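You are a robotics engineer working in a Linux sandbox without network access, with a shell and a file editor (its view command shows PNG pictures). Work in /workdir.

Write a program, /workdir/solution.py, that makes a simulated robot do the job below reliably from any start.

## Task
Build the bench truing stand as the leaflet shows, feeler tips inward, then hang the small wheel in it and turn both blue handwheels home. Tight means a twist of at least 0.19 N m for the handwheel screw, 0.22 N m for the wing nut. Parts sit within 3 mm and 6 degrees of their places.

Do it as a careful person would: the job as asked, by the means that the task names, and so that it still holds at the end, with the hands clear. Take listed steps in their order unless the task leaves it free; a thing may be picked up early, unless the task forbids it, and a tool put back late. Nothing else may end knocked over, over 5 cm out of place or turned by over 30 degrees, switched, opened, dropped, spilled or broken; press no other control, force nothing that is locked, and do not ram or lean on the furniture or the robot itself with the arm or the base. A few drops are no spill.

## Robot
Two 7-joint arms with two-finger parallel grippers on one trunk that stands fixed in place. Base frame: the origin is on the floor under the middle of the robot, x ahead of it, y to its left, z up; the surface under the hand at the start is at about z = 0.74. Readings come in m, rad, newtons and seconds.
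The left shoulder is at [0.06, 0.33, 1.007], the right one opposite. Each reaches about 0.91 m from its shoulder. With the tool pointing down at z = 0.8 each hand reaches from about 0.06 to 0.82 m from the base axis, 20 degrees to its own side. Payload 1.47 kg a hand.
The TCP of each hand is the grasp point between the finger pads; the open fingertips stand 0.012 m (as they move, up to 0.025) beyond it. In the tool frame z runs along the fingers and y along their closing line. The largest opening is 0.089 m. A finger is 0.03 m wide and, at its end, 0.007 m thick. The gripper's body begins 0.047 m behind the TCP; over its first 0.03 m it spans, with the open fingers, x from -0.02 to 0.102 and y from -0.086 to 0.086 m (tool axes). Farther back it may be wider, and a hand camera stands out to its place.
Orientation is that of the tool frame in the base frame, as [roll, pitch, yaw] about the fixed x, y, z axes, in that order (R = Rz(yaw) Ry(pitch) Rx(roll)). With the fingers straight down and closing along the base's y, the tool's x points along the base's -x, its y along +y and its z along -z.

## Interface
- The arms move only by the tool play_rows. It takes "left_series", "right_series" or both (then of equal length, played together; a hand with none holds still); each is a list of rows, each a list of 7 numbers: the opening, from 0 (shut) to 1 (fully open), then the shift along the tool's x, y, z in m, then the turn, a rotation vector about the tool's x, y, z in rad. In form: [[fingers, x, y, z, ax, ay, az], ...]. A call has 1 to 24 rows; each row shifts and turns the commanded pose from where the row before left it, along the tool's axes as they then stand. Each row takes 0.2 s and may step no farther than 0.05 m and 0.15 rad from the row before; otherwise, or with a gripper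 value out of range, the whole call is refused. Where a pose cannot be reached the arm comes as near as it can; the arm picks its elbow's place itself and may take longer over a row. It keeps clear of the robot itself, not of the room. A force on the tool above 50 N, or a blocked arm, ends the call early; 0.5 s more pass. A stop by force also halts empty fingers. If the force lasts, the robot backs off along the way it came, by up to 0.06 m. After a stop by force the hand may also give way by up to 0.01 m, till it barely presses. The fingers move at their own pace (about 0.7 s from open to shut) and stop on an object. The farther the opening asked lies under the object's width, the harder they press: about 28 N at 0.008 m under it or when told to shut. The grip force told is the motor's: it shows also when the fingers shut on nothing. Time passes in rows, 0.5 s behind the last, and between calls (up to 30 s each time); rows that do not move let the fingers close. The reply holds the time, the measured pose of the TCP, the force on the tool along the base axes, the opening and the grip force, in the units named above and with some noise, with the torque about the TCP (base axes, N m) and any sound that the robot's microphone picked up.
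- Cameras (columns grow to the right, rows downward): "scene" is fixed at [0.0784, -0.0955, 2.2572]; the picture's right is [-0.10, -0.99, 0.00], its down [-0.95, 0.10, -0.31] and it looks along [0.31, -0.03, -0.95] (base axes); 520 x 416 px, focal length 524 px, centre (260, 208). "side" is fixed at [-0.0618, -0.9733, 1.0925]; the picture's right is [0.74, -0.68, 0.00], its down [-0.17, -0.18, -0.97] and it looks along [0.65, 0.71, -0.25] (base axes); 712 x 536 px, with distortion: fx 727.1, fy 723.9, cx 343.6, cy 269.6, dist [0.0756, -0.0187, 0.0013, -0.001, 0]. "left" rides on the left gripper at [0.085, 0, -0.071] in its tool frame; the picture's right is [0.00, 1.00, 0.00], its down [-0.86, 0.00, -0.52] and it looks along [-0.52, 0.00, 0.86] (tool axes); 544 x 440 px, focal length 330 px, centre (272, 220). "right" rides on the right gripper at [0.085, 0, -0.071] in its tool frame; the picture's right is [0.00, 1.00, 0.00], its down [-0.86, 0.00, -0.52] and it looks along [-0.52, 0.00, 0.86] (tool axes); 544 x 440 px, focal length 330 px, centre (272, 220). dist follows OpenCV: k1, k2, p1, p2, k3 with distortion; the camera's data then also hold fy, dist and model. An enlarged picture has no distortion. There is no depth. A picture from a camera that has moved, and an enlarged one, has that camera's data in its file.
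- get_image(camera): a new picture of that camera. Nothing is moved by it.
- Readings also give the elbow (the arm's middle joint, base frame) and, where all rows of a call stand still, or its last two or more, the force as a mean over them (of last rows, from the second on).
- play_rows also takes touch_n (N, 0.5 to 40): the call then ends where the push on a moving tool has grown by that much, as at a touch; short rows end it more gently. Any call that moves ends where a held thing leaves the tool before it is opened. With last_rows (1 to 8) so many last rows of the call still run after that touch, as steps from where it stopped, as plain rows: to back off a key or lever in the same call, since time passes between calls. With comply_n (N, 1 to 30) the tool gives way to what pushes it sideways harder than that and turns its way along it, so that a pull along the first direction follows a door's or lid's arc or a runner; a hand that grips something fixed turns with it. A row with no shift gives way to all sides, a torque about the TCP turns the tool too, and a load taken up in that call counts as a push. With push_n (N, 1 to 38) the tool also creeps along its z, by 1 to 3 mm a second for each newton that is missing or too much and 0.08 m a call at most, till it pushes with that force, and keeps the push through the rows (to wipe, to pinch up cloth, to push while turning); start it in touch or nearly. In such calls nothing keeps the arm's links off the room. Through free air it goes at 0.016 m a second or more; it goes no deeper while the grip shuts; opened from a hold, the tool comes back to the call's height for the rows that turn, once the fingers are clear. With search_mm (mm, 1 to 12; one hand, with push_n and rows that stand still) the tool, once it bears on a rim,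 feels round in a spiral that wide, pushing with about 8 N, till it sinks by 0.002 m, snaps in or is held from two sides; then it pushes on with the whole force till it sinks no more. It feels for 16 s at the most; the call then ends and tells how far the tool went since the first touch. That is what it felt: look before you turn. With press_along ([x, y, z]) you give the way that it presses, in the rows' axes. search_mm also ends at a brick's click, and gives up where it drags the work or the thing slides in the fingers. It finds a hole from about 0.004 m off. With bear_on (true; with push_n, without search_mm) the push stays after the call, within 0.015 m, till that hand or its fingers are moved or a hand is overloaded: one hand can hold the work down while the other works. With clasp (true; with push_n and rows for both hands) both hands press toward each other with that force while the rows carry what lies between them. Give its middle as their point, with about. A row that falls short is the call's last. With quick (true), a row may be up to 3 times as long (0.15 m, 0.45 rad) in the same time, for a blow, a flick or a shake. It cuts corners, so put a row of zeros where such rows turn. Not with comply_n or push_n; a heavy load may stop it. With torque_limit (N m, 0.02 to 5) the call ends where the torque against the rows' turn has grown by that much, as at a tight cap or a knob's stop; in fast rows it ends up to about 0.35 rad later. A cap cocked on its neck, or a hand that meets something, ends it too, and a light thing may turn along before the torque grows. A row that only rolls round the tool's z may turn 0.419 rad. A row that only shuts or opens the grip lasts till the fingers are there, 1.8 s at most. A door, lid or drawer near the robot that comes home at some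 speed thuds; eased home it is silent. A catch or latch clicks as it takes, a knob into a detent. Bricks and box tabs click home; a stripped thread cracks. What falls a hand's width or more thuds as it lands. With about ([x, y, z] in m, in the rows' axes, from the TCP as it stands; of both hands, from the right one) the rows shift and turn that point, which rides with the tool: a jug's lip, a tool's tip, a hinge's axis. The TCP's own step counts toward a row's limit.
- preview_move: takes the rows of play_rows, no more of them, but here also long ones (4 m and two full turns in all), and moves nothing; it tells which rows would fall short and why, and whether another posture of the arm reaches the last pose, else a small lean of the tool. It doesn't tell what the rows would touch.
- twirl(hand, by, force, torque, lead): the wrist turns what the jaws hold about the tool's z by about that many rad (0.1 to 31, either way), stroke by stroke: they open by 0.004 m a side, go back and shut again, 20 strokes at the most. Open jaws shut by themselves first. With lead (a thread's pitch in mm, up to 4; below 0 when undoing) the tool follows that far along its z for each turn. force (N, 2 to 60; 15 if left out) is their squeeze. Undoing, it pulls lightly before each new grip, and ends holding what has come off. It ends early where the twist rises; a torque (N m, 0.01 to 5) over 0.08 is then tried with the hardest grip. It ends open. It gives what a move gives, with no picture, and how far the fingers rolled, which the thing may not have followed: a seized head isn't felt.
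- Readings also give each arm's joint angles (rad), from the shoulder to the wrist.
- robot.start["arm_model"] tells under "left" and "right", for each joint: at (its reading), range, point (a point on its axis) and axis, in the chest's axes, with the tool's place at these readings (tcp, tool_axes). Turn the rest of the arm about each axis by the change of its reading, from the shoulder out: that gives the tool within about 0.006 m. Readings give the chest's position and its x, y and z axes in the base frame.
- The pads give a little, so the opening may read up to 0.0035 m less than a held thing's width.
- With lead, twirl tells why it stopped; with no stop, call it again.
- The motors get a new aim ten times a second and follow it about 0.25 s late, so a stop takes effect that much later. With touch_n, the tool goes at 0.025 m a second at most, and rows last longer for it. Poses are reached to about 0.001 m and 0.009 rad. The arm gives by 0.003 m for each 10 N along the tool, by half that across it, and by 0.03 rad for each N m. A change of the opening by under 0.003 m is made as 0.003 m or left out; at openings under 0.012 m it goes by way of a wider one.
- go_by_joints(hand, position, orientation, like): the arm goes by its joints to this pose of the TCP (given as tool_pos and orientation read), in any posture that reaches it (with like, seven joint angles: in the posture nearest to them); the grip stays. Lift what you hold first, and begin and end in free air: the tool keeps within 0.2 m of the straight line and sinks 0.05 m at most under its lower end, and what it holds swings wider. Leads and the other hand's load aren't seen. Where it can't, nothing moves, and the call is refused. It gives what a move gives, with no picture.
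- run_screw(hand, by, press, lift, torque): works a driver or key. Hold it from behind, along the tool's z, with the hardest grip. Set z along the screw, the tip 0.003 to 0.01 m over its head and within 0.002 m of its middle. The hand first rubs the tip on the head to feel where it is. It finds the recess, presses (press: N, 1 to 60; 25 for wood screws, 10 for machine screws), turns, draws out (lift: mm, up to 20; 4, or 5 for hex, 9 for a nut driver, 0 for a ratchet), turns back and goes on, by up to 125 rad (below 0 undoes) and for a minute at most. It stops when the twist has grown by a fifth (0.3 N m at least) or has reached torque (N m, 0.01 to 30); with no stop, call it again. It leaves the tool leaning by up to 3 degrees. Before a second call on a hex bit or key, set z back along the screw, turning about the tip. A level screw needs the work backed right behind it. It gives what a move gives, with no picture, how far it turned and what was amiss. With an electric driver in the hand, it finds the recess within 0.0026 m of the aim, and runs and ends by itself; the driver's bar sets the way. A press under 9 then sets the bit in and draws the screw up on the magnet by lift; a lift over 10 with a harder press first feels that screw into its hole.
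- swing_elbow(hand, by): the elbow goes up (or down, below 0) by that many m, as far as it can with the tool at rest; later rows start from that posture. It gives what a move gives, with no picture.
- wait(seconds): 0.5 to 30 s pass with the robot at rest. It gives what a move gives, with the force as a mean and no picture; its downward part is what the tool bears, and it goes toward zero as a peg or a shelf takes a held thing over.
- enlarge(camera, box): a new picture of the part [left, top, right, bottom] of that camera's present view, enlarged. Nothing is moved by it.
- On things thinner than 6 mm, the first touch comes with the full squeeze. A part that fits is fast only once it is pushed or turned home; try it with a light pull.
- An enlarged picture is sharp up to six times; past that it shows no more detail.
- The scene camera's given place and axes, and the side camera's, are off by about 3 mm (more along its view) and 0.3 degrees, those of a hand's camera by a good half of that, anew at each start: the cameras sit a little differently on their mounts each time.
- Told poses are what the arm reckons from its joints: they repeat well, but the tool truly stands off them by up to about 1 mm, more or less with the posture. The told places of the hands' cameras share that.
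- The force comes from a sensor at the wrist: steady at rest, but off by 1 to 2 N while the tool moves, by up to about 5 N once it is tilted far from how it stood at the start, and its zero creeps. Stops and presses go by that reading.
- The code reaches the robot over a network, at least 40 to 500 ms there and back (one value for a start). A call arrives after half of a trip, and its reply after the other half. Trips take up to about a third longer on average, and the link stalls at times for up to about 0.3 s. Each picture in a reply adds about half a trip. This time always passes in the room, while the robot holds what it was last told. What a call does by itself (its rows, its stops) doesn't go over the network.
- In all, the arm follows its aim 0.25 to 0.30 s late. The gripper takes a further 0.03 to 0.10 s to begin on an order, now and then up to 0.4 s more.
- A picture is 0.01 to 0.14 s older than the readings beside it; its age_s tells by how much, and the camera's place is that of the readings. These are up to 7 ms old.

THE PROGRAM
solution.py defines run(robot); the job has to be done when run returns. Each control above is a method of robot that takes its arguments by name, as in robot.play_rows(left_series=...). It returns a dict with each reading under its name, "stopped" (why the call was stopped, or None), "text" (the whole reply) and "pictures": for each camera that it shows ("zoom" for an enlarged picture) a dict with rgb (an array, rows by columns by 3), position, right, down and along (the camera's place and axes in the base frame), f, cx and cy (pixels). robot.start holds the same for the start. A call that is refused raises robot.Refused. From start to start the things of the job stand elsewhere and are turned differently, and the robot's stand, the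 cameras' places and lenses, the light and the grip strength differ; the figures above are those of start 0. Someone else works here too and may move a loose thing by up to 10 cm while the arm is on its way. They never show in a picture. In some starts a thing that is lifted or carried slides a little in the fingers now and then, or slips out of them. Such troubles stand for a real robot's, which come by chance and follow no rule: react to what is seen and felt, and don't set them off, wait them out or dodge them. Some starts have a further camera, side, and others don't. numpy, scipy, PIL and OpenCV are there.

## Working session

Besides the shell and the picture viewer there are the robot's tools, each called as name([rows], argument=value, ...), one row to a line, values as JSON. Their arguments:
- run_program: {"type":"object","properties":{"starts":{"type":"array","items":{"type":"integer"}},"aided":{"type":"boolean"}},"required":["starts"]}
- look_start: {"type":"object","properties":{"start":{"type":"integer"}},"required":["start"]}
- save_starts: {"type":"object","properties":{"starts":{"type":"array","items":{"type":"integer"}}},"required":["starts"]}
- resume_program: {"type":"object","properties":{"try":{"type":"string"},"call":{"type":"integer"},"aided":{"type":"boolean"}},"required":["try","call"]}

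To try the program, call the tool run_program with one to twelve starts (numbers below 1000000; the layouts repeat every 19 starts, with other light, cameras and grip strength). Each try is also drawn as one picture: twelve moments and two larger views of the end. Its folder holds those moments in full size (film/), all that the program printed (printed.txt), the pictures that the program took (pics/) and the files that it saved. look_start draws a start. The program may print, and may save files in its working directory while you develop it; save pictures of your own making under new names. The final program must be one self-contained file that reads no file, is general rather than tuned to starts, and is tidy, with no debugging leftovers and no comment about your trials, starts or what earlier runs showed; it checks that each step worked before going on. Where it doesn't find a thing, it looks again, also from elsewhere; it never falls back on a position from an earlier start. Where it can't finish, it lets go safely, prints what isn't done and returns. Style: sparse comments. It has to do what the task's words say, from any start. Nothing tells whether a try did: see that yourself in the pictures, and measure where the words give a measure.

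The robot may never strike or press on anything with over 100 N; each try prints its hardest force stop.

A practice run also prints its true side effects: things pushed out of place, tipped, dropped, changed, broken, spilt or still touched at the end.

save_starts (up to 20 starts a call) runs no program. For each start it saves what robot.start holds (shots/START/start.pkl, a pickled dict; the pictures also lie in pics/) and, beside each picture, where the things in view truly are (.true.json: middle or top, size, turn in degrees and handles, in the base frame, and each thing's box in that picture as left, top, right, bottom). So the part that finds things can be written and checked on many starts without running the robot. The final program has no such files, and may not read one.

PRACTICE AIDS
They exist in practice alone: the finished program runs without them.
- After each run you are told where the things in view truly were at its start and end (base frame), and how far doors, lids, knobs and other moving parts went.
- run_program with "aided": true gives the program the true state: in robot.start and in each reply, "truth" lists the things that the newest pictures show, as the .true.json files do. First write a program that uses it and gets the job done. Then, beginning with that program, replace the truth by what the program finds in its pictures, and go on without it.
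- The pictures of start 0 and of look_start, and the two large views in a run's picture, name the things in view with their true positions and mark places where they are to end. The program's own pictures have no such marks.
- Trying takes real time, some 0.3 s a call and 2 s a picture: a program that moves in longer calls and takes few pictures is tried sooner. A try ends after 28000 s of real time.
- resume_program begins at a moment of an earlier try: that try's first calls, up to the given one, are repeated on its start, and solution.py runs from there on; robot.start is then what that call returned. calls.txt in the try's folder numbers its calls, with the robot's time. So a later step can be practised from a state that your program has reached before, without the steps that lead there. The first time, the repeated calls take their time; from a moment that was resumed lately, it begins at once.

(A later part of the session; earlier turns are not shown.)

```bash
cd /workdir; cat src/i_job.py | head -c 29000
```

```text
# ---------------------------------------------------------------- looking round

UNSEEN = np.array([block(150, 1200, -1200, 1200, 0, 970), block(560, 1200, -1200, 1200, 0, 1020),
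                   block(720, 1200, -1200, 1200, 0, 2000)])
ROUNDS = [[((400, -500), (400, -480)), ((470, 30), (490, 0)), ((520, 270), (580, 290)), ((410, 420), (410, 390)),
           ((540, -200), (600, -240)), ((420, -270), (400, -290)), ((560, -450), (620, -460))],
          [((480, -580), (520, -480)), ((450, -100), (480, -260)), ((560, -320), (700, -330)),
           ((450, 160), (480, 330)), ((520, 520), (580, 440))]]
PATCHES = [np.array((x, y, TABLE)) for x in (340, 500, 640) for y in range(-540, 541, 180)]


class Scouting:
    """Moves the arms about the bench and finds things with their cameras."""

    def __init__(self, robot):
        readings = dict(robot.start)
        self.arms = [Arm(robot, side, readings) for side in ('left', 'right')]
        self.bench = Bench()
        self.sides = deque([(10, 110), (10, -110), (-170, 0), (-50, 0)])

    def other(self, arm):
        return self.arms[arm is self.arms[0]]

    def obstacles(self, arm):
        return np.concatenate([self.bench.hull(*(a.held for a in self.arms)), self.other(arm).hull])

    def park(self, arm):
        if not arm.parked:
            arm.travel(arm.berth, self.obstacles(arm))
            arm.parked = True

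    def go(self, arm, goal, gap=None):
        self.park(self.other(arm))
        arm.parked = False
        arm.travel(goal, self.obstacles(arm), gap)

    def overview(self, stations):
        """Pictures of the bench from high above, each with the arm that took it."""
        pictures = []
        for eye, target in stations:
            arm, eye = self.arms[eye[1] < 0], np.r_[eye, 1200.0]
            arm = self.other(arm) if arm.held else arm
            goal = aimed(eye, (*target, TABLE), eye - arm.chain.shoulder)
            try:
                if self.bench.all(BASE) and self.bench.all(LEAFLET):
                    self.go(arm, goal, WIDEST)
                else:
                    arm.travel(goal, np.concatenate([UNSEEN, self.other(arm).hull]), WIDEST)
            except Trouble:
                continue
            pictures.append((arm, arm.picture()))
        return pictures

    def seat_cameras(self, views):
        mounts = adjust(self.bench.things, views, {arm.side: MOUNT for arm in self.arms})
        for arm in self.arms:
            arm.mount = mounts[arm.side]

    def take_stock(self):
        bench, pictures = self.bench, [(arm, arm.lens) for arm in self.arms]
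        for stations in ROUNDS:
            pictures += self.overview(stations)
            for arm in self.arms:
                arm.white, arm.mount = white_of([p for a, p in pictures if a is arm]), MOUNT
            views = [arm.view(p) for arm, p in pictures]
            self.seat_cameras(views)
            bench.find_large(views)
            views = [arm.view(p) for arm, p in pictures]
            self.seat_cameras(views)
            bench.find_rest(views)
            bench.find_back(views)
            missing = [kind.name for kind, count in KIT.items() if len(bench.all(kind)) < count]
            note('stock', missing, bench.back, [(t.kind.name[:3], *t.middle.round().astype(int).tolist()) for t in bench.things])
            if not missing:
                return
        if not bench.all(BASE):
            raise Trouble('the base is nowhere to be seen')

    def spy(self, point, radius):
        """Views of the surroundings of a point, from one side after another."""
        point = np.r_[point[:2], TABLE + 10]
        self.sides.rotate()
        for aside in self.sides:
            for rise, arm in itertools.product((0, 90, 180), sorted(self.arms, key=lambda a: norm(a.chain.shoulder - point))):
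                eye = point + (*aside, min(270 + 1.6 * radius, 450) + rise)
                goal = aimed(eye, point, eye - arm.chain.shoulder)[None]
                if not arm.held and np.isfinite(arm.chain.solve(goal)[1][0]) and arm.clearance(goal, WIDEST, self.bench.hull())[0] > 25:
                    try:
                        self.go(arm, goal[0], WIDEST)
                    except Trouble:
                        continue
                    yield arm.look(point, 125 + radius)
                    break

    def relocate(self, arm, thing):
        """Looks closely at where the thing should be; tells whether it is there."""
        kind, bench = thing.kind, self.bench
        view = arm.look(thing.middle, kind.shape.radius + 12)

        def fitted(guess):
            return bench.refine(kind, in_phase(kind, guess, [view], bench.shapes(thing)), [view], thing)

        support, T = fitted(thing.pose)
        note('relocate', kind.name, support, (kind.nearest(T, thing.pose) - thing.pose)[:3, 3], np.degrees(apart(kind.nearest(T, thing.pose), thing.pose)[1]),
             show=(view, [(kind.shape, T)]))
        if support < kind.seen + 0.13:
            for U in bench.search(kind, [view], thing, around=thing.middle, span=kind.shape.radius, least=0.25):
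                if kind is FEELER and U[2, 2] > 0.9:
                    U = min((U @ spin for spin in spins(4)), key=lambda V: apart(V, thing.pose)[1])
                support, T = max((support, T), fitted(U), key=lambda c: c[0])
            note('searched', support, (T - thing.pose)[:3, 3], show=(view, [(kind.shape, T)]))
        if support > kind.seen:
            thing.pose = T if kind.round else kind.nearest(T, thing.pose)
        return support > kind.seen

    def review(self, stations):
        """Looks over the bench again, and searches for whatever is no longer where it was."""
        bench, views = self.bench, [arm.view(p) for arm, p in self.overview(stations)]
        for thing in [t for t in bench.things if views and t.seat is None and t.kind in KIT and t.kind is not LEAFLET]:
            kind = thing.kind
            if thing in [arm.held for arm in self.arms] or thing.known and kind.shape.radius < 38:
                continue
            support, T = bench.refine(kind, thing.pose, views, thing) if thing.known else (0.0, None)
            found = bench.search(kind, views, thing, least=max(support + 0.08, kind.seen))
            found += [T] * bool(support > kind.seen and not kind.alike(T, thing.pose, 3, 0.03))
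            note('review', kind.name, support, [apply(T, kind.shape.middle).round() for T in found])
            if found:
                bench.place(thing, found[0])

    def search_near(self, thing, point, sides):
        kind, bench, views = thing.kind, self.bench, []
        for view in itertools.islice(self.spy(point, kind.shape.radius), sides):
            views.append(view)
            found = (kind is not WASHER and bench.search(kind, views, thing)
                     or bench.search(kind, views[-1:], thing, around=point, span=130))
            note('seek', kind.name, point.round(), [(apply(T, kind.shape.middle).round(), T[2, :3]) for T in found], show=(view, [(kind.shape, T) for T in found]))
            if found:
                return bench.place(thing, found[0])

    def seek(self, thing):
        """Finds a thing that is not where it was thought to be, looking farther and farther afield."""
        last = thing.middle
        steps = [partial(self.search_near, thing, last, 4), *(partial(self.review, stations) for stations in ROUNDS)]
        if thing.at_home:
            steps.insert(0, steps.pop(1))
        if thing.kind.shape.radius < 45:
            steps += [partial(self.search_near, thing, p, 1) for p in sorted(PATCHES, key=lambda p: norm(p - last))]
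        for step in steps:
            step()
            if thing.known:
                return
        raise Trouble(f'the {thing.kind.name} is nowhere to be seen')


# ---------------------------------------------------------------- handling

STAND_SEEN = 0.25


class Handling(Scouting):
    """Takes things and sets them down."""

    def pick(self, thing, take):
        """Takes the thing and lifts it; False if it turns out to lie otherwise than planned for."""
        arm, grip, kind = take.arm, take.grip, thing.kind
        before, rolled = kind.plain(thing.pose), kind.rolled(thing.pose)
        self.go(arm, take.hover, grip.width + grip.slack)
        thing.known = self.relocate(arm, thing)
        after = kind.nearest(kind.plain(thing.pose), before)
        tool, fixed = after @ inv(before) @ take.tool, self.bench.hull(thing)
        as_planned = kind.alike(after, before, 8, 0.2) and not (grip.cornered and kind.rolled(thing.pose) > rolled)
        if not thing.known or not as_planned or arm.clearance(tool[None], arm.opening, fixed)[0] < 0:
            return False
        arm.move(moved(tool, (grip.depth + 6) * take.back), 15)
        arm.settle(arm.aim, 0.6)
        low = 0 < bottom(tool @ hand_hull(grip.width)) - apply(thing.pose, kind.shape.corners)[:, 2].min() < 1.8
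        if arm.touch(tool, 4) and apart(arm.pose, tool)[0] > 2:
            note('blocked', (arm.pose - tool)[:3, 3])
            return self.miss(thing, take)
        arm.settle(tool)
        if low and kind is not BAR:
            arm.touch(moved(tool, -6 * Z), 2, 0.8)
            note('floor', (arm.pose - tool)[:3, 3], arm.force)
        arm.set_gap(max(grip.width - 10, 0))
        note('gripped', kind.name, arm.gap, (arm.pose - tool)[:3, 3], arm.force)
        if not -min(4, 0.7 * grip.width) < arm.gap - grip.width < 2.5:
            return self.miss(thing, take)
        if kind is FEELER and thing.pose[2, 2] > 0.9 and not self.see_tip(arm, thing):
            thing.pose = thing.pose @ turn(Z, PI)
            return self.miss(thing, take)
        thing.missed = []
        arm.take(thing)
        arm.grip[1, 3] = inv(grip.pose)[1, 3]
        arm.move(moved(arm.aim, kind.lift * Z), 10)
        return True

    def miss(self, thing, take):
        """Backs off from a thing that is not as the fingers sought it."""
        arm, grip = take.arm, take.grip
        thing.missed.append((grip.width, grip.depth))
        if thing.kind is FEELER and thing.pose[2, 2] > 0.9 and len(thing.missed) % 2 == 0:
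            thing.pose = thing.pose @ turn(Z, PI / 2)
        arm.set_gap(grip.width + grip.slack)
        arm.move(take.hover, 15)
        return False

    def drag(self, thing):
        """Draws a thing that cannot be gripped where it lies into the open; False if there is no way to."""
        for stance, way in drags(self.arms, self.bench, thing):
            arm, before = stance.arm, thing.middle
            try:
                self.go(arm, stance.hover, 0)
            except Trouble:
                continue
            thing.known = self.relocate(arm, thing)
            if thing.known and norm(thing.middle - before) < 8:
                tool = moved(stance.tool, thing.middle - before)
                arm.move(moved(tool, 10 * stance.back), 12)
                arm.settle(moved(tool, 5 * Z))
                arm.touch(moved(tool, -6 * Z), 2.5, 1.5)
                note('drag', way, (arm.pose - tool)[:3, 3])
                arm.play(arm.line(moved(arm.aim, way), 3), push_n=3, press_along=(-Z @ arm.aim[:3, :3]).tolist())
                arm.move(moved(stance.hover, way), 12)
                thing.pose, thing.missed = moved(thing.pose, way), []
                thing.known = self.relocate(arm, thing)
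            return True
        return False

    def see_tip(self, arm, thing):
        """Tells by its red face whether the gripped feeler's tip points as thought."""
        view = arm.look(apply(thing.pose, 50 * Z), 30)
        side = np.sign(apply(inv(thing.pose), view.eye)[0])
        red = share_of('red', view, apply(thing.pose, [(side * 4.8, y, 61) for y in (-1, 0, 1)]))
        note('tip', side, red, show=(view, [(FEELER.shape, thing.pose)]))
        return (red > 0.5) != (side > 0)

    def see_held(self, arm, view):
        """Sees how the held thing sits in the fingers; it may have slid or swung."""
        thing, kind = arm.held, arm.held.kind
        others, pads = self.bench.shapes(thing), view.tool @ shift(z=tip(arm.gap) - 6)
        reaches, T = (3, 2, 1.2, 0.8, 0.5, 0.4), in_phase(kind, view.tool @ arm.grip, [view], others)
        firm = fit_kind(kind, [T], [view], (1.5, 0.5, 0.2, 0.006, 0.006, 0.015), others, reaches, pads)
        radius = kind.shape.radius
        slips = scatter((4, 0, 4), np.clip(45 / radius, 0.3, 0.7) * np.array((0.4, 1, 0.15)))
        slips[:, :3, 3] -= dice.uniform(0, min(radius, SLIDE), (len(slips), 1)) * pads[2, :3] * (1, 0, 1)
        guesses = [moved(T, -d * Z) for d in np.arange(0, min(radius, SLIDE) + 1, 4.4)]
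        guesses += shortlist([(kind.shape, np.eye(4))], T, pads @ slips @ inv(pads) @ T, view, others,
                             np.clip(radius / 60, 0.5, 1.5), 10)
        slid = fit_kind(kind, guesses, [view], (2, 0.5, 2, 0.03, 0.05, 0.03), others, reaches, pads)
        T, support = slid if slid[1] > firm[1] + 0.1 else firm
        change = inv(pads) @ kind.nearest(T, view.tool @ arm.grip) @ inv(view.tool @ arm.grip) @ pads
        note('held', firm[1], slid[1], change[:3, 3], np.degrees(rotvec(change)))
        thing.pose = kind.nearest(T, view.tool @ arm.grip)
        arm.grip = inv(view.tool) @ thing.pose
        return support

    def see_stand(self, view, point):
        """Fits the base and what is mounted on it to a close view; gives how well they fit."""
        bench, mounted = self.bench, [t for t in self.bench.things if t.seat is not None]
        parts = [(BASE.shape, np.eye(4)), *POST_SHAPES, *((t.kind.shape, t.seat) for t in mounted)]
        B = level(*bench.base.pose[:2, 3], TABLE, yaw_of(bench.base.pose[:3, 0]))
        others = bench.shapes(bench.base, *mounted)

        def fitted(T, reaches):
            return fit(parts, level(*T[:2, 3], TABLE, yaw_of(T[:3, 0])), [view], (2, 2, 0.7, 0.001, 0.001, 0.004),
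                       others, reaches, pose(point))

        shoved = pose(point) @ scatter((20, 20, 0), (0, 0, 0.08)) @ pose(-point) @ B
        tries = [fitted(T, (3, 2, 1.2, 0.8)) for T in (B, *shortlist(parts, B, shoved, view, others, 1.0, 6))]
        T = max(tries, key=lambda c: c[1] - 0.07 * ramp(norm(apply(c[0] @ inv(B), point) - point), 1, 8))[0]
        T, support = fitted(T, (1.5, 1.2, 0.8, 0.6, 0.5, 0.4))
        note('stand', support, apply(T @ inv(B), point) - point, np.degrees(rotvec(T @ inv(B)))[2])
        if support > STAND_SEEN:
            bench.move_stand(T)
        return support

    def release(self, stance):
        arm = stance.arm
        if arm.held:
            arm.held.pose, arm.held = arm.pose @ arm.grip, None
        arm.set_gap(stance.grip.width + stance.grip.slack)
        arm.play(arm.line(moved(arm.aim, HOVER * stance.back), 12))

    def set_down(self, thing, put, place):
        arm, kind = put.arm, thing.kind
        self.go(arm, moved(put.tool, kind.lift * Z))
        view = arm.look(apply(arm.pose @ arm.grip, kind.shape.middle), kind.shape.radius + 25)
        self.see_held(arm, view)
        wanted = put.tool @ inv(put.grip.pose)
        wanted = kind.nearest(wanted, put.tool @ arm.grip)

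        def posed(share):
            tool = turned(put.tool, share * rotvec(wanted @ inv(put.tool @ arm.grip)), put.tool[:3, 3])
            T = tool @ arm.grip
            drop = apply(wanted, kind.shape.corners)[:, 2].min() - apply(T, kind.shape.corners)[:, 2].min()
            return moved(tool, np.r_[(apply(wanted, kind.centre) - apply(T, kind.centre))[:2], drop])

        tools = np.array([posed(share) for share in (1, 0.7, 0.4, 0)])
        free = arm.clearance(tools, arm.gap + put.grip.slack, self.bench.hull(thing))
        tool = tools[np.argmax(np.minimum(free, -0.5))]
        if place[2, 3] < TABLE + 15 if kind is FEELER else kind.stored and kind.alike(place, thing.home, 3, 0.1):
            arm.settle(moved(tool, kind.lift * Z))
            if arm.touch(moved(tool, 4 * Z), 2.5, 3):
                arm.feel(-Z, 4, 4)
        else:
            arm.move(moved(tool, (SLIDE + 4) * Z), 12)
            arm.touch(moved(tool, 5 * Z), 3, 4)
        met = arm.touch(moved(arm.aim, ((tool - arm.aim)[2, 3] - 2.5) * Z), 2.5, 1.2)
        note('set down', met, free, (arm.pose - tool)[:3, 3], arm.force, show=(view, [(kind.shape, thing.pose)]))
        self.release(put)
        thing.pose = place
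        thing.known = self.relocate(arm, thing)

    def put_aside(self, arm):
        """Sets the held thing down wherever its present seat in the fingers allows."""
        thing, kind = arm.held, arm.held.kind
        grip, places = Grip(inv(arm.grip), arm.width, 0, 0, False, 10), [thing.home, *rest_places(self.bench, thing)]
        puts = Options(arm, kind, places, self.bench.hull(thing), kind.lift * Z, sway=kind.sway, grips=[grip])
        n = puts.cost[:, 0].argmin()
        if not np.isfinite(puts.cost[n, 0]):
            raise Trouble(f'there is no place to set the {kind.name} down')
        self.set_down(thing, puts.stance(n, 0), places[n])


# ---------------------------------------------------------------- the job

class Job(Handling):
    def __init__(self, robot):
        super().__init__(robot)
        self.sites = sites()

    def ends(self, site, thing):
        """Each arm's options for holding the thing at the site."""
        B, kind = self.bench.base.pose, site.kind
        if kind is NUT:
            return [Spin(arm, kind, B @ site.seat, self.bench.hull(thing)) for arm in self.arms]
        way, use = (site.entry + 10 + SLIDE * site.axis[2]) * B[:3, :3] @ site.axis, [g.mounts for g in kind.grips]
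        ends = [Options(arm, kind, [B @ site.seat], self.bench.hull(thing), way, use) for arm in self.arms]
        for options in ends:
            sight = apply(B @ site.seat, site.focus) - (options.tools @ MOUNT)[..., :3, 3]
            options.all += 3 * (1 - np.abs(sight @ unit(way)) / np.linalg.norm(sight, axis=-1)) * site.axis[2]
        return ends

    def choose(self, site):
        """The thing to fetch for a site, the options for mounting it, and the next carry; None to look again."""
        kind, bench, goal = site.kind, self.bench, (self.bench.base.pose @ site.seat)[:3, 3]
        if not bench.loose(kind):
            bench.things.append(Thing(kind, pose(goal)))
            bench.things[-1].known = False
        for thing in bench.loose(kind):
            if not thing.known:
                self.seek(thing)
        for thing in sorted(bench.loose(kind), key=lambda t: norm(t.middle - goal) + 500 * t.at_home):
            ends = self.ends(site, thing)
            carry = plan(self.arms, bench, thing, np.array([o.cost[0] for o in ends]))
            if (not carry or len(thing.missed) > 2) and (kind is NUT or not thing.at_home) and self.drag(thing):
                return None
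            if carry:
                return thing, ends, *carry
        for thing in bench.loose(kind):
            thing.known = False
        raise Trouble(f'no hand can bring the {kind.name} to its place')

    def fetch(self, site):
        """Takes a thing in a grip that suits the site; gives the stance for mounting it."""
        for thing, ends, take, put, place in filter(None, (self.choose(site) for _ in range(10))):
            note('plan', thing.kind.name, take.arm.side, thing.kind.grips.index(take.grip), put is None)
            if self.pick(thing, take):
                if put is None:
                    return ends[self.arms.index(take.arm)].stance(0, thing.kind.grips.index(take.grip))
                self.set_down(thing, put, place)
        raise Trouble(f'the {site.kind.name} cannot be taken')

    def line_up(self, site, arm, seat, height):
        """Brings the held thing before its site by sight; gives the tool's pose with the thing at its seat."""
        bench = self.bench
        for spare in (SLIDE * site.axis[2], 0, 0, 0, 0):
            before = bench.base.pose @ seat @ inv(arm.grip)
            axis = bench.base.pose[:3, :3] @ site.axis
            self.go(arm, moved(before, (height + 6.5 + spare) * axis))
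            point = apply(arm.pose @ arm.grip, site.focus)
            view = arm.look(point, site.span)
            self.see_held(arm, view)
            if self.see_stand(view, point) < STAND_SEEN:
                self.review(ROUNDS[0][1:5])
            tool = bench.base.pose @ seat @ inv(arm.grip)
            note('aim', (tool - before)[:3, 3], show=(view, bench.shapes()))
            if arm.clearance(tool[None], arm.gap + 4, bench.hull(arm.held))[0] < -1.5:
                break
            if not spare and not arm.parked and np.all(np.less(apart(before, tool), (5, 0.06))):
                arm.move(moved(tool, height * axis), 10)
                arm.settle(moved(tool, height * axis), 0.3)
                return tool
        raise Trouble(f'the {site.kind.name} cannot be lined up with its place')

    def insert(self, site, arm, seat):
        """Lines the held thing up and slides it in as far as it goes."""
        def left():
            return np.dot((arm.pose - tool)[:3, 3], axis)

        def push():
            arm.touch(moved(arm.aim, -(left() + site.beyond) * axis), 3, 1.5)

        for _ in range(3):
            tool = self.line_up(site, arm, seat, site.entry + 2.5)
            axis = self.bench.base.pose[:3, :3] @ site.axis
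            push()
            note('in', left(), (arm.pose - tool)[:3, 3], arm.force)
            if left() > site.entry - 4 and site.kind is SCREW:
                arm.probe(-axis)
                push()
                note('probed', left(), (arm.pose - tool)[:3, 3], arm.force)
            elif left() > site.entry - 4:
                arm.feel(-axis, 5, 4)
                note('felt', left(), (arm.pose - tool)[:3, 3], arm.force)
            if 2.5 < left() < site.entry - 4:
                arm.wiggle(-axis, (tool @ arm.grip)[:3, 3], 0.04)
                push()
                note('wiggled', left(), (arm.pose - tool)[:3, 3], arm.force)
            if left() < max(4.5, 0.4 * site.entry * site.axis[2]):
                return
            arm.move(moved(arm.aim, (site.entry + 6 - left()) * axis), 5)
        raise Trouble(f'the {site.kind.name} does not go in')

    def start_nut(self, site, arm, seat):
        """Sets the held nut on its stud and gives it a first half turn; gives the tool's pose at the stud's top."""
        for attempt in range(5):
            tool = self.line_up(site, arm, seat, 3.5)
            arm.touch(moved(tool, -5 * Z), 2.5, 1.0)
            if attempt and (tool - arm.pose)[2, 3] < 1.2:
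                arm.feel(-Z, 4)
            arm.roll(PI, 0.2, push_n=4, torque_limit=0.15)
            note('started', (arm.pose - tool)[:3, 3], arm.force, arm.twist)
            if (tool - arm.pose)[2, 3] > 1.0 and arm.twist < 0.1 and arm.holds_back(Z):
                return tool
            arm.roll(-(rotvec(inv(tool) @ arm.aim)[2] + 1) % (2 * PI) - 2 * PI + 1)
            arm.move(moved(arm.aim, 9 * Z), 2)
        raise Trouble('the wing nut does not take the thread')

    def regrip(self, arm, start, stroke):
        """Lets go, rolls back to the start of the stroke and takes hold again; gives the idle twist."""
        grip, clear = arm.held.kind.grips[0], arm.held.kind.thread.clear
        gap, high = grip.width + grip.slack, start @ shift(z=-clear)
        arm.play([arm.aim, *([arm.aim @ shift(z=-clear / 2), arm.aim @ shift(z=-clear)] if clear else [])], gap)
        arm.aim, idle = arm.pose, arm.twist
        path = [high @ turn(Z, a) for a in np.linspace(stroke, 0, int(stroke / 0.41) + 2)]
        path += [high, start @ shift(z=-clear / 2), start, start, start] if clear else [start, start]
        if arm.play(path, [gap] * (len(path) - 1) + [max(grip.width - 14, 0)]) or not -3 < arm.gap - grip.width < 3:
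            raise Trouble(f'the {arm.held.kind.name} is not where it was')
        return idle

    def run_home(self, arm, top, stroke, roll, idle=0.0):
        """Turns the held thing, which is on its thread, till it is tight.

        `top` is the tool's pose at the thread's beginning and a stroke's start, `roll` how far it has come from that.
        """
        thread, axis = arm.held.kind.thread, top[:3, 2]
        start, taken, snug = pose(arm.pose[:3, 3], top[:3, :3]), arm.pose, 0
        for _ in range(90):
            if roll > stroke - 0.04:
                chord = (arm.pose - taken)[:3, 3]
                off = (taken - start)[:3, 3] + (chord + np.cross(axis, chord) / np.tan(stroke / 2)) / 2
                start = moved(start, np.clip(off - axis * (off @ axis), -1, 1))
                roll, idle, taken = 0.0, self.regrip(arm, start, stroke), arm.pose
            left = thread.travel - (start - top)[:3, 3] @ axis
            if snug:
                came, stopped = arm.roll(0.05, 0.03)
            else:
                near = left < 1.5 + thread.lead * stroke / (2 * PI)
                came, stopped = arm.roll(stroke - roll, 0.15 if near else 0.4, thread.lead, torque_limit=0.13)
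            roll, start = roll + came, moved(start, thread.lead * came / (2 * PI) * axis)
            note('stroke', roll, left, (inv(start) @ arm.pose)[:3, 3], arm.force @ start[:3, :3], '%.3f' % (arm.twist - idle), arm.gap, bool(stopped))
            if arm.twist - idle > thread.twist:
                if left > 3.5:
                    break
                return
            snug = 3 if stopped or arm.twist - idle > 0.12 else max(snug - 1, 0)
        raise Trouble(f'the {arm.held.kind.name} does not come tight')

    def see_mounted(self, arm, site):
        """Gives the pose in which the site's thing is seen, or None if it is not at its seat."""
        bench, thing, kind, seat = self.bench, site.thing, site.kind, site.thing.seat
        thing.pose, thing.seat, thing.known = bench.base.pose @ seat, None, True
        point = thing.middle if kind.thread else apply(thing.pose, site.focus) + 10 * Z
        view = arm.look(point, site.span)
        self.see_stand(view, point)
        thing.pose, thing.seat, others = bench.base.pose @ seat, seat, bench.shapes(thing)
        guesses, spread, axes = [thing.pose], (3, 3, 3, 0.03, 0.03, 0.1), None
        if kind.thread:
            spread, axes = (0.7, 0.7, 3, 0.06, 0.06, 0.1), thing.pose @ shift(z=kind.thread.pivot)
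            loose = axes @ scatter((0.7, 0.7, 6), (0.12, 0.12, 0)) @ dice.choice(spins(98), 4000) @ inv(axes) @ thing.pose
            guesses += shortlist([(kind.shape, np.eye(4))], thing.pose, loose, view, others, 0.6, 12)
        T, support = fit_kind(kind, guesses, [view], spread, others, (3, 2, 1.3, 0.9, 0.6), axes)
        aside = norm(np.cross(apply(T, kind.shape.middle) - thing.middle, unit(thing.middle - view.eye)))
        shown = coverage(kind.shape, T, [view], [open_part(view, (), kind.shape.colour)]) * bool(kind.thread)
        note('mounted', support, aside, shown, (T - thing.pose)[:3, 3], np.degrees(angle(T[:3, 2], thing.pose[:3, 2])), show=(view, others + [(kind.shape, T)]))
        return T if shown > 0.5 or support > site.seen and aside < site.play else None

    def lose(self, site):
        site.thing.seat, site.thing.known, site.thing = None, False, None
        raise Trouble(f'the {site.kind.name} is not at its place')

    def tamp(self, stance, tool):
        """Presses a washer that has caught on its stud down with the fingertips."""
        arm = stance.arm
        arm.move(moved(tool, 18 * Z), 10, 13)
        arm.settle(arm.aim)
        arm.touch(moved(tool, -1.5 * Z), 4, 1.5)
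        note('tamped', (arm.pose - tool)[:3, 3], arm.force)
        arm.move(moved(tool, 18 * Z), 10)
        self.release(stance)

    def tighten(self, site):
        """Takes hold of a thing that is on its thread or in its bore, and turns it home."""
        thing, kind, bench, grip = site.thing, site.kind, self.bench, site.kind.grips[0]
        spin = min((Spin(arm, kind, bench.base.pose @ site.seat, bench.hull(thing)) for arm in self.arms),
                   key=lambda s: s.least)
        if not np.isfinite(spin.least):
            raise Trouble(f'no hand has room to turn the {kind.name}')
        arm, stance = spin.arm, spin.stance()
        note('spin', arm.side, spin.least, spin.stroke)
        self.go(arm, stance.hover, grip.width + grip.slack)
        T = self.see_mounted(arm, site)
        if T is None:
            self.lose(site)
        top = frame((bench.base.pose @ site.seat @ grip.pose)[:3, 3], stance.tool[:3, 2], stance.tool[:3, 0])
        sunk = np.clip((T @ grip.pose - top)[:3, 3] @ top[:3, 2], -5, kind.thread.travel)
        roll = rotvec(inv(top) @ T @ grip.pose)[2] % PI * (kind is NUT)
        straight = top @ turn(Z, roll) @ shift(z=sunk)
        sag = np.cross(top[:3, 2], (T @ grip.pose)[:3, 2])
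        tool = turned(straight, sag * (kind is SCREW and norm(sag) > 0.04), apply(T, kind.thread.pivot * Z))
        arm.move(tool @ shift(z=-14), 12)
        arm.settle(arm.aim)
        arm.touch(tool, 4)
        arm.settle(tool)
        idle = arm.twist
        arm.s
```

```bash
cd /workdir; cat src/i_job.py | tail -c +28900; cat src/a_head.py src/c_hand.py src/e_chain.py
```

```text
e(arm.aim)
        arm.touch(tool, 4)
        arm.settle(tool)
        idle = arm.twist
        arm.set_gap(max(grip.width - 14, 0))
        note('gripped', arm.gap, sunk, roll, (inv(tool) @ arm.pose)[:3, 3], arm.force @ top[:3, :3], arm.twist - idle, arm.joints)
        if not -3 < arm.gap - grip.width < 3:
            raise Trouble(f'the {kind.name} is not between the fingers')
        arm.take(thing)
        arm.settle(straight)
        if sunk < 2:
            roll += arm.roll(min(spin.stroke - roll, PI), 0.2, push_n=4, torque_limit=0.15)[0]
            note('started', roll, (inv(top) @ arm.pose)[:3, 3], arm.force @ top[:3, :3], arm.twist - idle, arm.joints)
        self.run_home(arm, top, spin.stroke, roll, idle)
        self.leave_tight(site, stance)

    def leave_tight(self, site, stance):
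        held = inv(self.bench.base.pose) @ stance.arm.pose @ stance.arm.grip
        self.release(stance)
        site.thing.seat = frame(site.seat[:3, 3] - site.kind.thread.travel * site.axis, site.seat[:3, 2], held[:3, 0])
        self.bench.move_stand(self.bench.base.pose)
        site.done = True

    def mount(self, site):
        stance, bench, kind = self.fetch(site), self.bench, site.kind
        arm, thing = stance.arm, stance.arm.held
        seat = kind.nearest(inv(bench.base.pose) @ stance.tool @ inv(stance.grip.pose),
                            inv(bench.base.pose) @ stance.tool @ arm.grip)
        try:
            if kind is NUT:
                top = self.start_nut(site, arm, seat)
                site.thing, thing.seat = thing, moved(seat, -6 * Z)
                self.run_home(arm, top, PI, PI)
                return self.leave_tight(site, stance)
            self.insert(site, arm, seat)
        except Slipped:
            if site.thing or norm((thing.pose - bench.base.pose @ seat)[:3, 3]) > site.entry + 12:
                raise
        tool = arm.pose
        self.release(stance)
        site.thing, thing.seat = thing, moved(seat, -site.drop * Z)
        if kind.thread:
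            return self.tighten(site)
        T = self.see_mounted(arm, site)
        if T is None and kind is WASHER:
            self.tamp(stance, pose((bench.base.pose @ seat @ inv(arm.grip))[:3, 3], tool[:3, :3]))
            T = self.see_mounted(arm, site)
        if T is None:
            self.lose(site)
        if kind is WASHER:
            sight = unit(T[:3, 3] - (arm.pose @ arm.mount)[:3, 3])
            off = (T - thing.pose)[:3, 3] - sight * (T - thing.pose)[2, 3] / sight[2]
            thing.seat = moved(thing.seat, np.clip(off, -0.8, 0.8) @ bench.base.pose[:3, :3])
        site.done = True

    def recover(self):
        """Empties the hands after a step has gone wrong."""
        for arm in self.arms:
            arm.aim = arm.pose
            if arm.held and arm.held.seat is None:
                self.put_aside(arm)
            elif arm.held or arm.gap < 10:
                arm.held = None
                arm.set_gap(arm.gap + 11)

    def work(self):
        if not self.bench.things:
            self.take_stock()
        for site in self.sites:
            if not site.done:
                checkpoint(self, site)
            for attempt in itertools.count(1):
                if site.done:
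                    break
                try:
                    self.recover()
                    (self.tighten if site.thing else self.mount)(site)
                except (Trouble, ValueError) as trouble:
                    note('TROUBLE', trouble if isinstance(trouble, Trouble) else traceback.format_exc())
                    checkpoint(self, 'trouble')
                    if attempt == 10:
                        raise Trouble(trouble)

    def withdraw(self):
        """Ends with empty hands, clear of the work."""
        for arm in sorted(self.arms, key=lambda a: a.parked):
            with suppress(Trouble):
                self.recover()
            with suppress(Trouble):
                if arm.held:
                    arm.touch(moved(arm.aim, (TABLE - arm.aim[2, 3]) * Z), 3, 5)
                    self.release(Stance(arm, Grip(arm.grip, arm.gap, 0, 0, False, 12), arm.aim, Z))
            with suppress(Trouble):
                self.park(arm)


def run(robot):
    job = Job(robot)
    try:
        job.work()
    except Trouble as trouble:
        print(f'Stopped: {trouble}.')
    finally:
        job.withdraw()
    undone = Counter(site.kind.name for site in job.sites if not site.done)
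    print('Not done: ' + ', '.join(f'{n} x {name}' for name, n in undone.items()) if undone else
          'The stand is built, the wheel hangs in it and both handwheels are home.')
"""Builds the bench truing stand, hangs the wheel in it and turns the handwheels home.

Lengths are in mm and poses are 4x4 matrices in the base frame; only the robot's own calls use metres.
"""
import itertools
from collections import Counter, deque, namedtuple
from contextlib import suppress
from functools import partial

import cv2
import numpy as np
from scipy import fft
from scipy.sparse.csgraph import dijkstra
from scipy.spatial.transform import Rotation

TABLE = 740.0
X, Y, Z = np.eye(3)
PI = np.pi
rad = np.radians
dice = np.random.default_rng(1)


class Trouble(Exception):
    """A step did not work."""


class Slipped(Trouble):
    """A held thing has left the fingers."""


# ---------------------------------------------------------------- poses

def unit(v):
    v = np.asarray(v, float)
    return v / max(np.linalg.norm(v), 1e-9)


def norm(v):
    return float(np.linalg.norm(v))


def pose(p=(0, 0, 0), R=None):
    T = np.eye(4)
    T[:3, 3] = p
    if R is not None:
        T[:3, :3] = R
    return T


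def shift(x=0.0, y=0.0, z=0.0):
    return pose((x, y, z))


def turn(axis, angle=1.0):
    return pose(R=Rotation.from_rotvec(np.asarray(axis, float) * angle).as_matrix())


def level(x, y, z, yaw):
    return shift(x, y, z) @ turn(Z, yaw)


def frame(p, z, x):
    z = unit(z)
    x = unit(np.asarray(x) - z * np.dot(x, z))
    return pose(p, np.column_stack([x, np.cross(z, x), z]))


def inv(T):
    return pose(-T[:3, :3].T @ T[:3, 3], T[:3, :3].T)


def apply(T, P):
    return np.asarray(P, float) @ T[:3, :3].T + T[:3, 3]


def rotvec(R):
    return Rotation.from_matrix(R[:3, :3]).as_rotvec()


def yaw_of(v):
    return float(np.arctan2(v[1], v[0]))


def heading(yaw):
    return np.array([np.cos(yaw), np.sin(yaw), 0.0])


def wrap(a, period=2 * PI):
    return (a + period / 2) % period - period / 2


def angle(a, b):
    return float(np.arccos(np.clip(np.dot(unit(a), unit(b)), -1, 1)))


def moved(T, d):
    return pose(T[:3, 3] + d, T[:3, :3])


def turned(T, rv, point):
    return pose(point) @ turn(rv) @ pose(-np.asarray(point)) @ T


def scatter(shifts, turns, count=4000):
    """Random motions, small and large, with at most these spreads along and about the axes."""
    T, size = np.tile(np.eye(4), (count, 1, 1)), dice.uniform(0, 1, (2, count, 1))
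    T[:, :3, :3] = Rotation.from_rotvec(size[0] * dice.normal(0, turns, (count, 3))).as_matrix()
    T[:, :3, 3] = size[1] * dice.normal(0, shifts, (count, 3))
    return T


def apart(A, B):
    return norm(A[:3, 3] - B[:3, 3]), norm(rotvec(A[:3, :3].T @ B[:3, :3]))

# ---------------------------------------------------------------- the hand

WIDEST = 88.8
MOUNT = frame((85, 0, -71), (-0.518, 0, 0.8553), Y)
FINGER = Shape([box(-14.6, 14.6, 0, 2.24, -46, -3.5, 'black'),
                box(-14.6, 14.6, 0, 2.24, -3.5, -1.6, 'black', upper=oblong(-12.7, 12.7, 0, 2.24)),
                box(-15.26, 15.26, 2.24, 8.47, -47, -2.3, 'black', upper=oblong(-15.26, 15.26, 2.24, 6.88)),
                box(-15.26, 15.26, 2.24, 6.88, -2.3, 0, 'black', upper=oblong(-13, 13, 2.24, 6.88)),
                box(-7.1, 7.1, 2.24, 14.15, -47, -11.4, 'black'),
                box(-17, 17, -1, 30, -80, -46, 'black', drawn=False)], 2.0)
FINGER_ROOM = Shape([box(-17, 17, -1, 9.5, -50, 1, 'black'), box(-9, 9, 0, 16, -50, -9, 'black'),
                     box(-18, 18, -1, 50, -85, -46, 'black')], 50)


def tip(gap):
    """How far the fingertips stand beyond the TCP."""
    return np.sqrt(55 ** 2 - (gap / 2 - 8.935) ** 2) - 30.04


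def fingers(gap, shape=FINGER):
    return [(shape, turn(Z, a) @ shift(0, gap / 2, tip(gap))) for a in (0, PI)]


def hand_hull(gap):
    """Boxes round the hand; the first four are the fingers, the others carry a margin."""
    t, a, knuckle = tip(gap), gap / 2, 54 + 0.45 * gap - 0.0009 * gap ** 2
    pair = [block(-15.3, 15.3, a, a + 7.5, t - 47, t), block(-7, 7, a, a + 14, t - 47, t - 11)]
    return np.array([*pair, *(turn(Z, PI) @ pair),
                     block(-16, 16, -a - 25, a + 25, -60, t - 47), block(-12, 12, -knuckle, knuckle, -90, t - 55),
                     block(-27, 27, -52, 52, -120, -45), block(-38, 38, -48, 48, -180, -100),
                     block(-57, 0, -18, 18, -118, -78), block(-41, 41, -41, 41, -292, -180),
                     MOUNT @ block(-15, 15, -15, 15, -27, 3), block(30, 88, -8, 8, -127, -84)])
# ---------------------------------------------------------------- kinematics

class Chain:
    """One arm's kinematics, for many poses at once."""

    def __init__(self, model, chest):
        self.at, self.limits = np.array(model['at']), np.array(model['range'])
        self.axes = np.array(model['axis']) @ chest[:3, :3].T
        self.points = apply(chest, 1000 * np.array(model['point']))
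        self.tool = chest @ pose(1000 * np.array(model['tcp']), np.array(model['tool_axes']).T)
        self.shoulder = self.points[1]
        self.points[6] += self.axes[6] * np.dot(self.points[5] - self.points[6], self.axes[6])
        K = np.cross(np.eye(3), self.axes[:, None])
        self.skew = K, K @ K

    def forward(self, Q):
        T, axes, points = np.tile(np.eye(4), (len(Q), 1, 1)), [], []
        R, p = T[:, :3, :3], T[:, :3, 3]
        for j, a in enumerate((Q - self.at).T[..., None, None]):
            axes.append(R @ self.axes[j])
            points.append(R @ self.points[j] + p)
            R = R @ (np.eye(3) + np.sin(a) * self.skew[0][j] + (1 - np.cos(a)) * self.skew[1][j])
            p = points[-1] - R @ self.points[j]
        T[:, :3, :3], T[:, :3, 3] = R, p
        return T @ self.tool, np.stack(axes, 1), np.stack(points, 1)

    def solve(self, tools):
        """Joints with the elbow up, the strain of that posture (infinite out of reach), and the joints' places."""
        p, z = tools[:, :3, 3], tools[:, :3, 2]
        out = p - 247 * z - self.shoulder
        spread = np.hypot(out[:, 0], out[:, 1])
        far = np.clip(np.hypot(spread - 70, out[:, 2]), 150, 640)
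        Q, todo = np.zeros((len(p), 7)), np.arange(len(p))
        Q[:, 0] = np.arctan2(out[:, 1], out[:, 0]) * self.axes[0, 2]
        Q[:, 1] = np.arctan2(spread - 70, out[:, 2]) - np.arccos((far ** 2 - 34400) / (596 * far)) - 0.18
        Q[:, 3] = 3.54 - np.arccos((212000 - far ** 2) / 209200)
        Q[:, 5] = PI - Q[:, 1] - Q[:, 3]
        stiffness = np.diag([1, 1, 8, 1, 1, 1]) * 0.002
        for _ in range(20):
            T, axes, points = self.forward(Q[todo])
            error = np.c_[(p[todo] - T[:, :3, 3]) / 300, z[todo] - T[:, :3, 2]]
            J = np.concatenate([np.cross(axes, T[:, None, :3, 3] - points) / 300,
                                np.cross(axes, T[:, None, :3, 2])], 2)[:, :6]
            step = np.linalg.solve(J @ J.transpose(0, 2, 1) + stiffness, J @ error[..., None])[..., 0]
            Q[todo, :6] += step / np.maximum(1, np.abs(step).max(1, keepdims=True) / 0.4)
            Q[:, 3] = np.maximum(Q[:, 3], 0.5)
            todo = todo[np.abs(error).max(1) > 0.001]
            if not len(todo):
                break
        T, axes, points = self.forward(Q)
        x0, x1 = T[:, :3, 0], tools[:, :3, 0]
        Q[:, 6] = np.arctan2(np.sum(np.cross(x0, x1) * axes[:, 6], 1), np.sum(x0 * x1, 1))
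        spare = np.minimum(Q - self.limits[:, 0], self.limits[:, 1] - Q)
        spare[:, 3] = np.minimum(spare[:, 3], Q[:, 3] - 0.5)
        spare = spare[:, :6].min(1)
        strain = (ramp(spare, 0.5, 0.1) + 2 * ramp(np.abs(Q[:, 0]), 1.3, 2) + 2 * ramp(np.abs(Q[:, 2]), 0.1, 0.5)
                  + 2 * ramp(np.abs(Q[:, 4]), 1.5, 2.3) + 1.5 * ramp(Q[:, 5], 0.45, 0))
        strain[spare < 0.1] = strain[todo] = np.inf
        return Q, strain, points


def glide(A, B, shares):
    """Poses on the straight way from A to B."""
    s = np.asarray(shares, float)[:, None]
    T = np.tile(np.eye(4), (len(s), 1, 1))
    T[:, :3, :3] = Rotation.from_rotvec(s * rotvec(B[:3, :3] @ A[:3, :3].T)).as_matrix() @ A[:3, :3]
    T[:, :3, 3] = A[:3, 3] + s * (B[:3, 3] - A[:3, 3])
    return T


def cheapest_way(cost):
    """The nodes on the cheapest way from node 0 to node 1; none if there is no way."""
    before = dijkstra(np.where(np.isfinite(cost), cost, 0), indices=0, return_predecessors=True)[1]
    way = [1]
    while way[0] > 0:
        way.insert(0, before[way[0]])
    return way if way[0] == 0 else []
```

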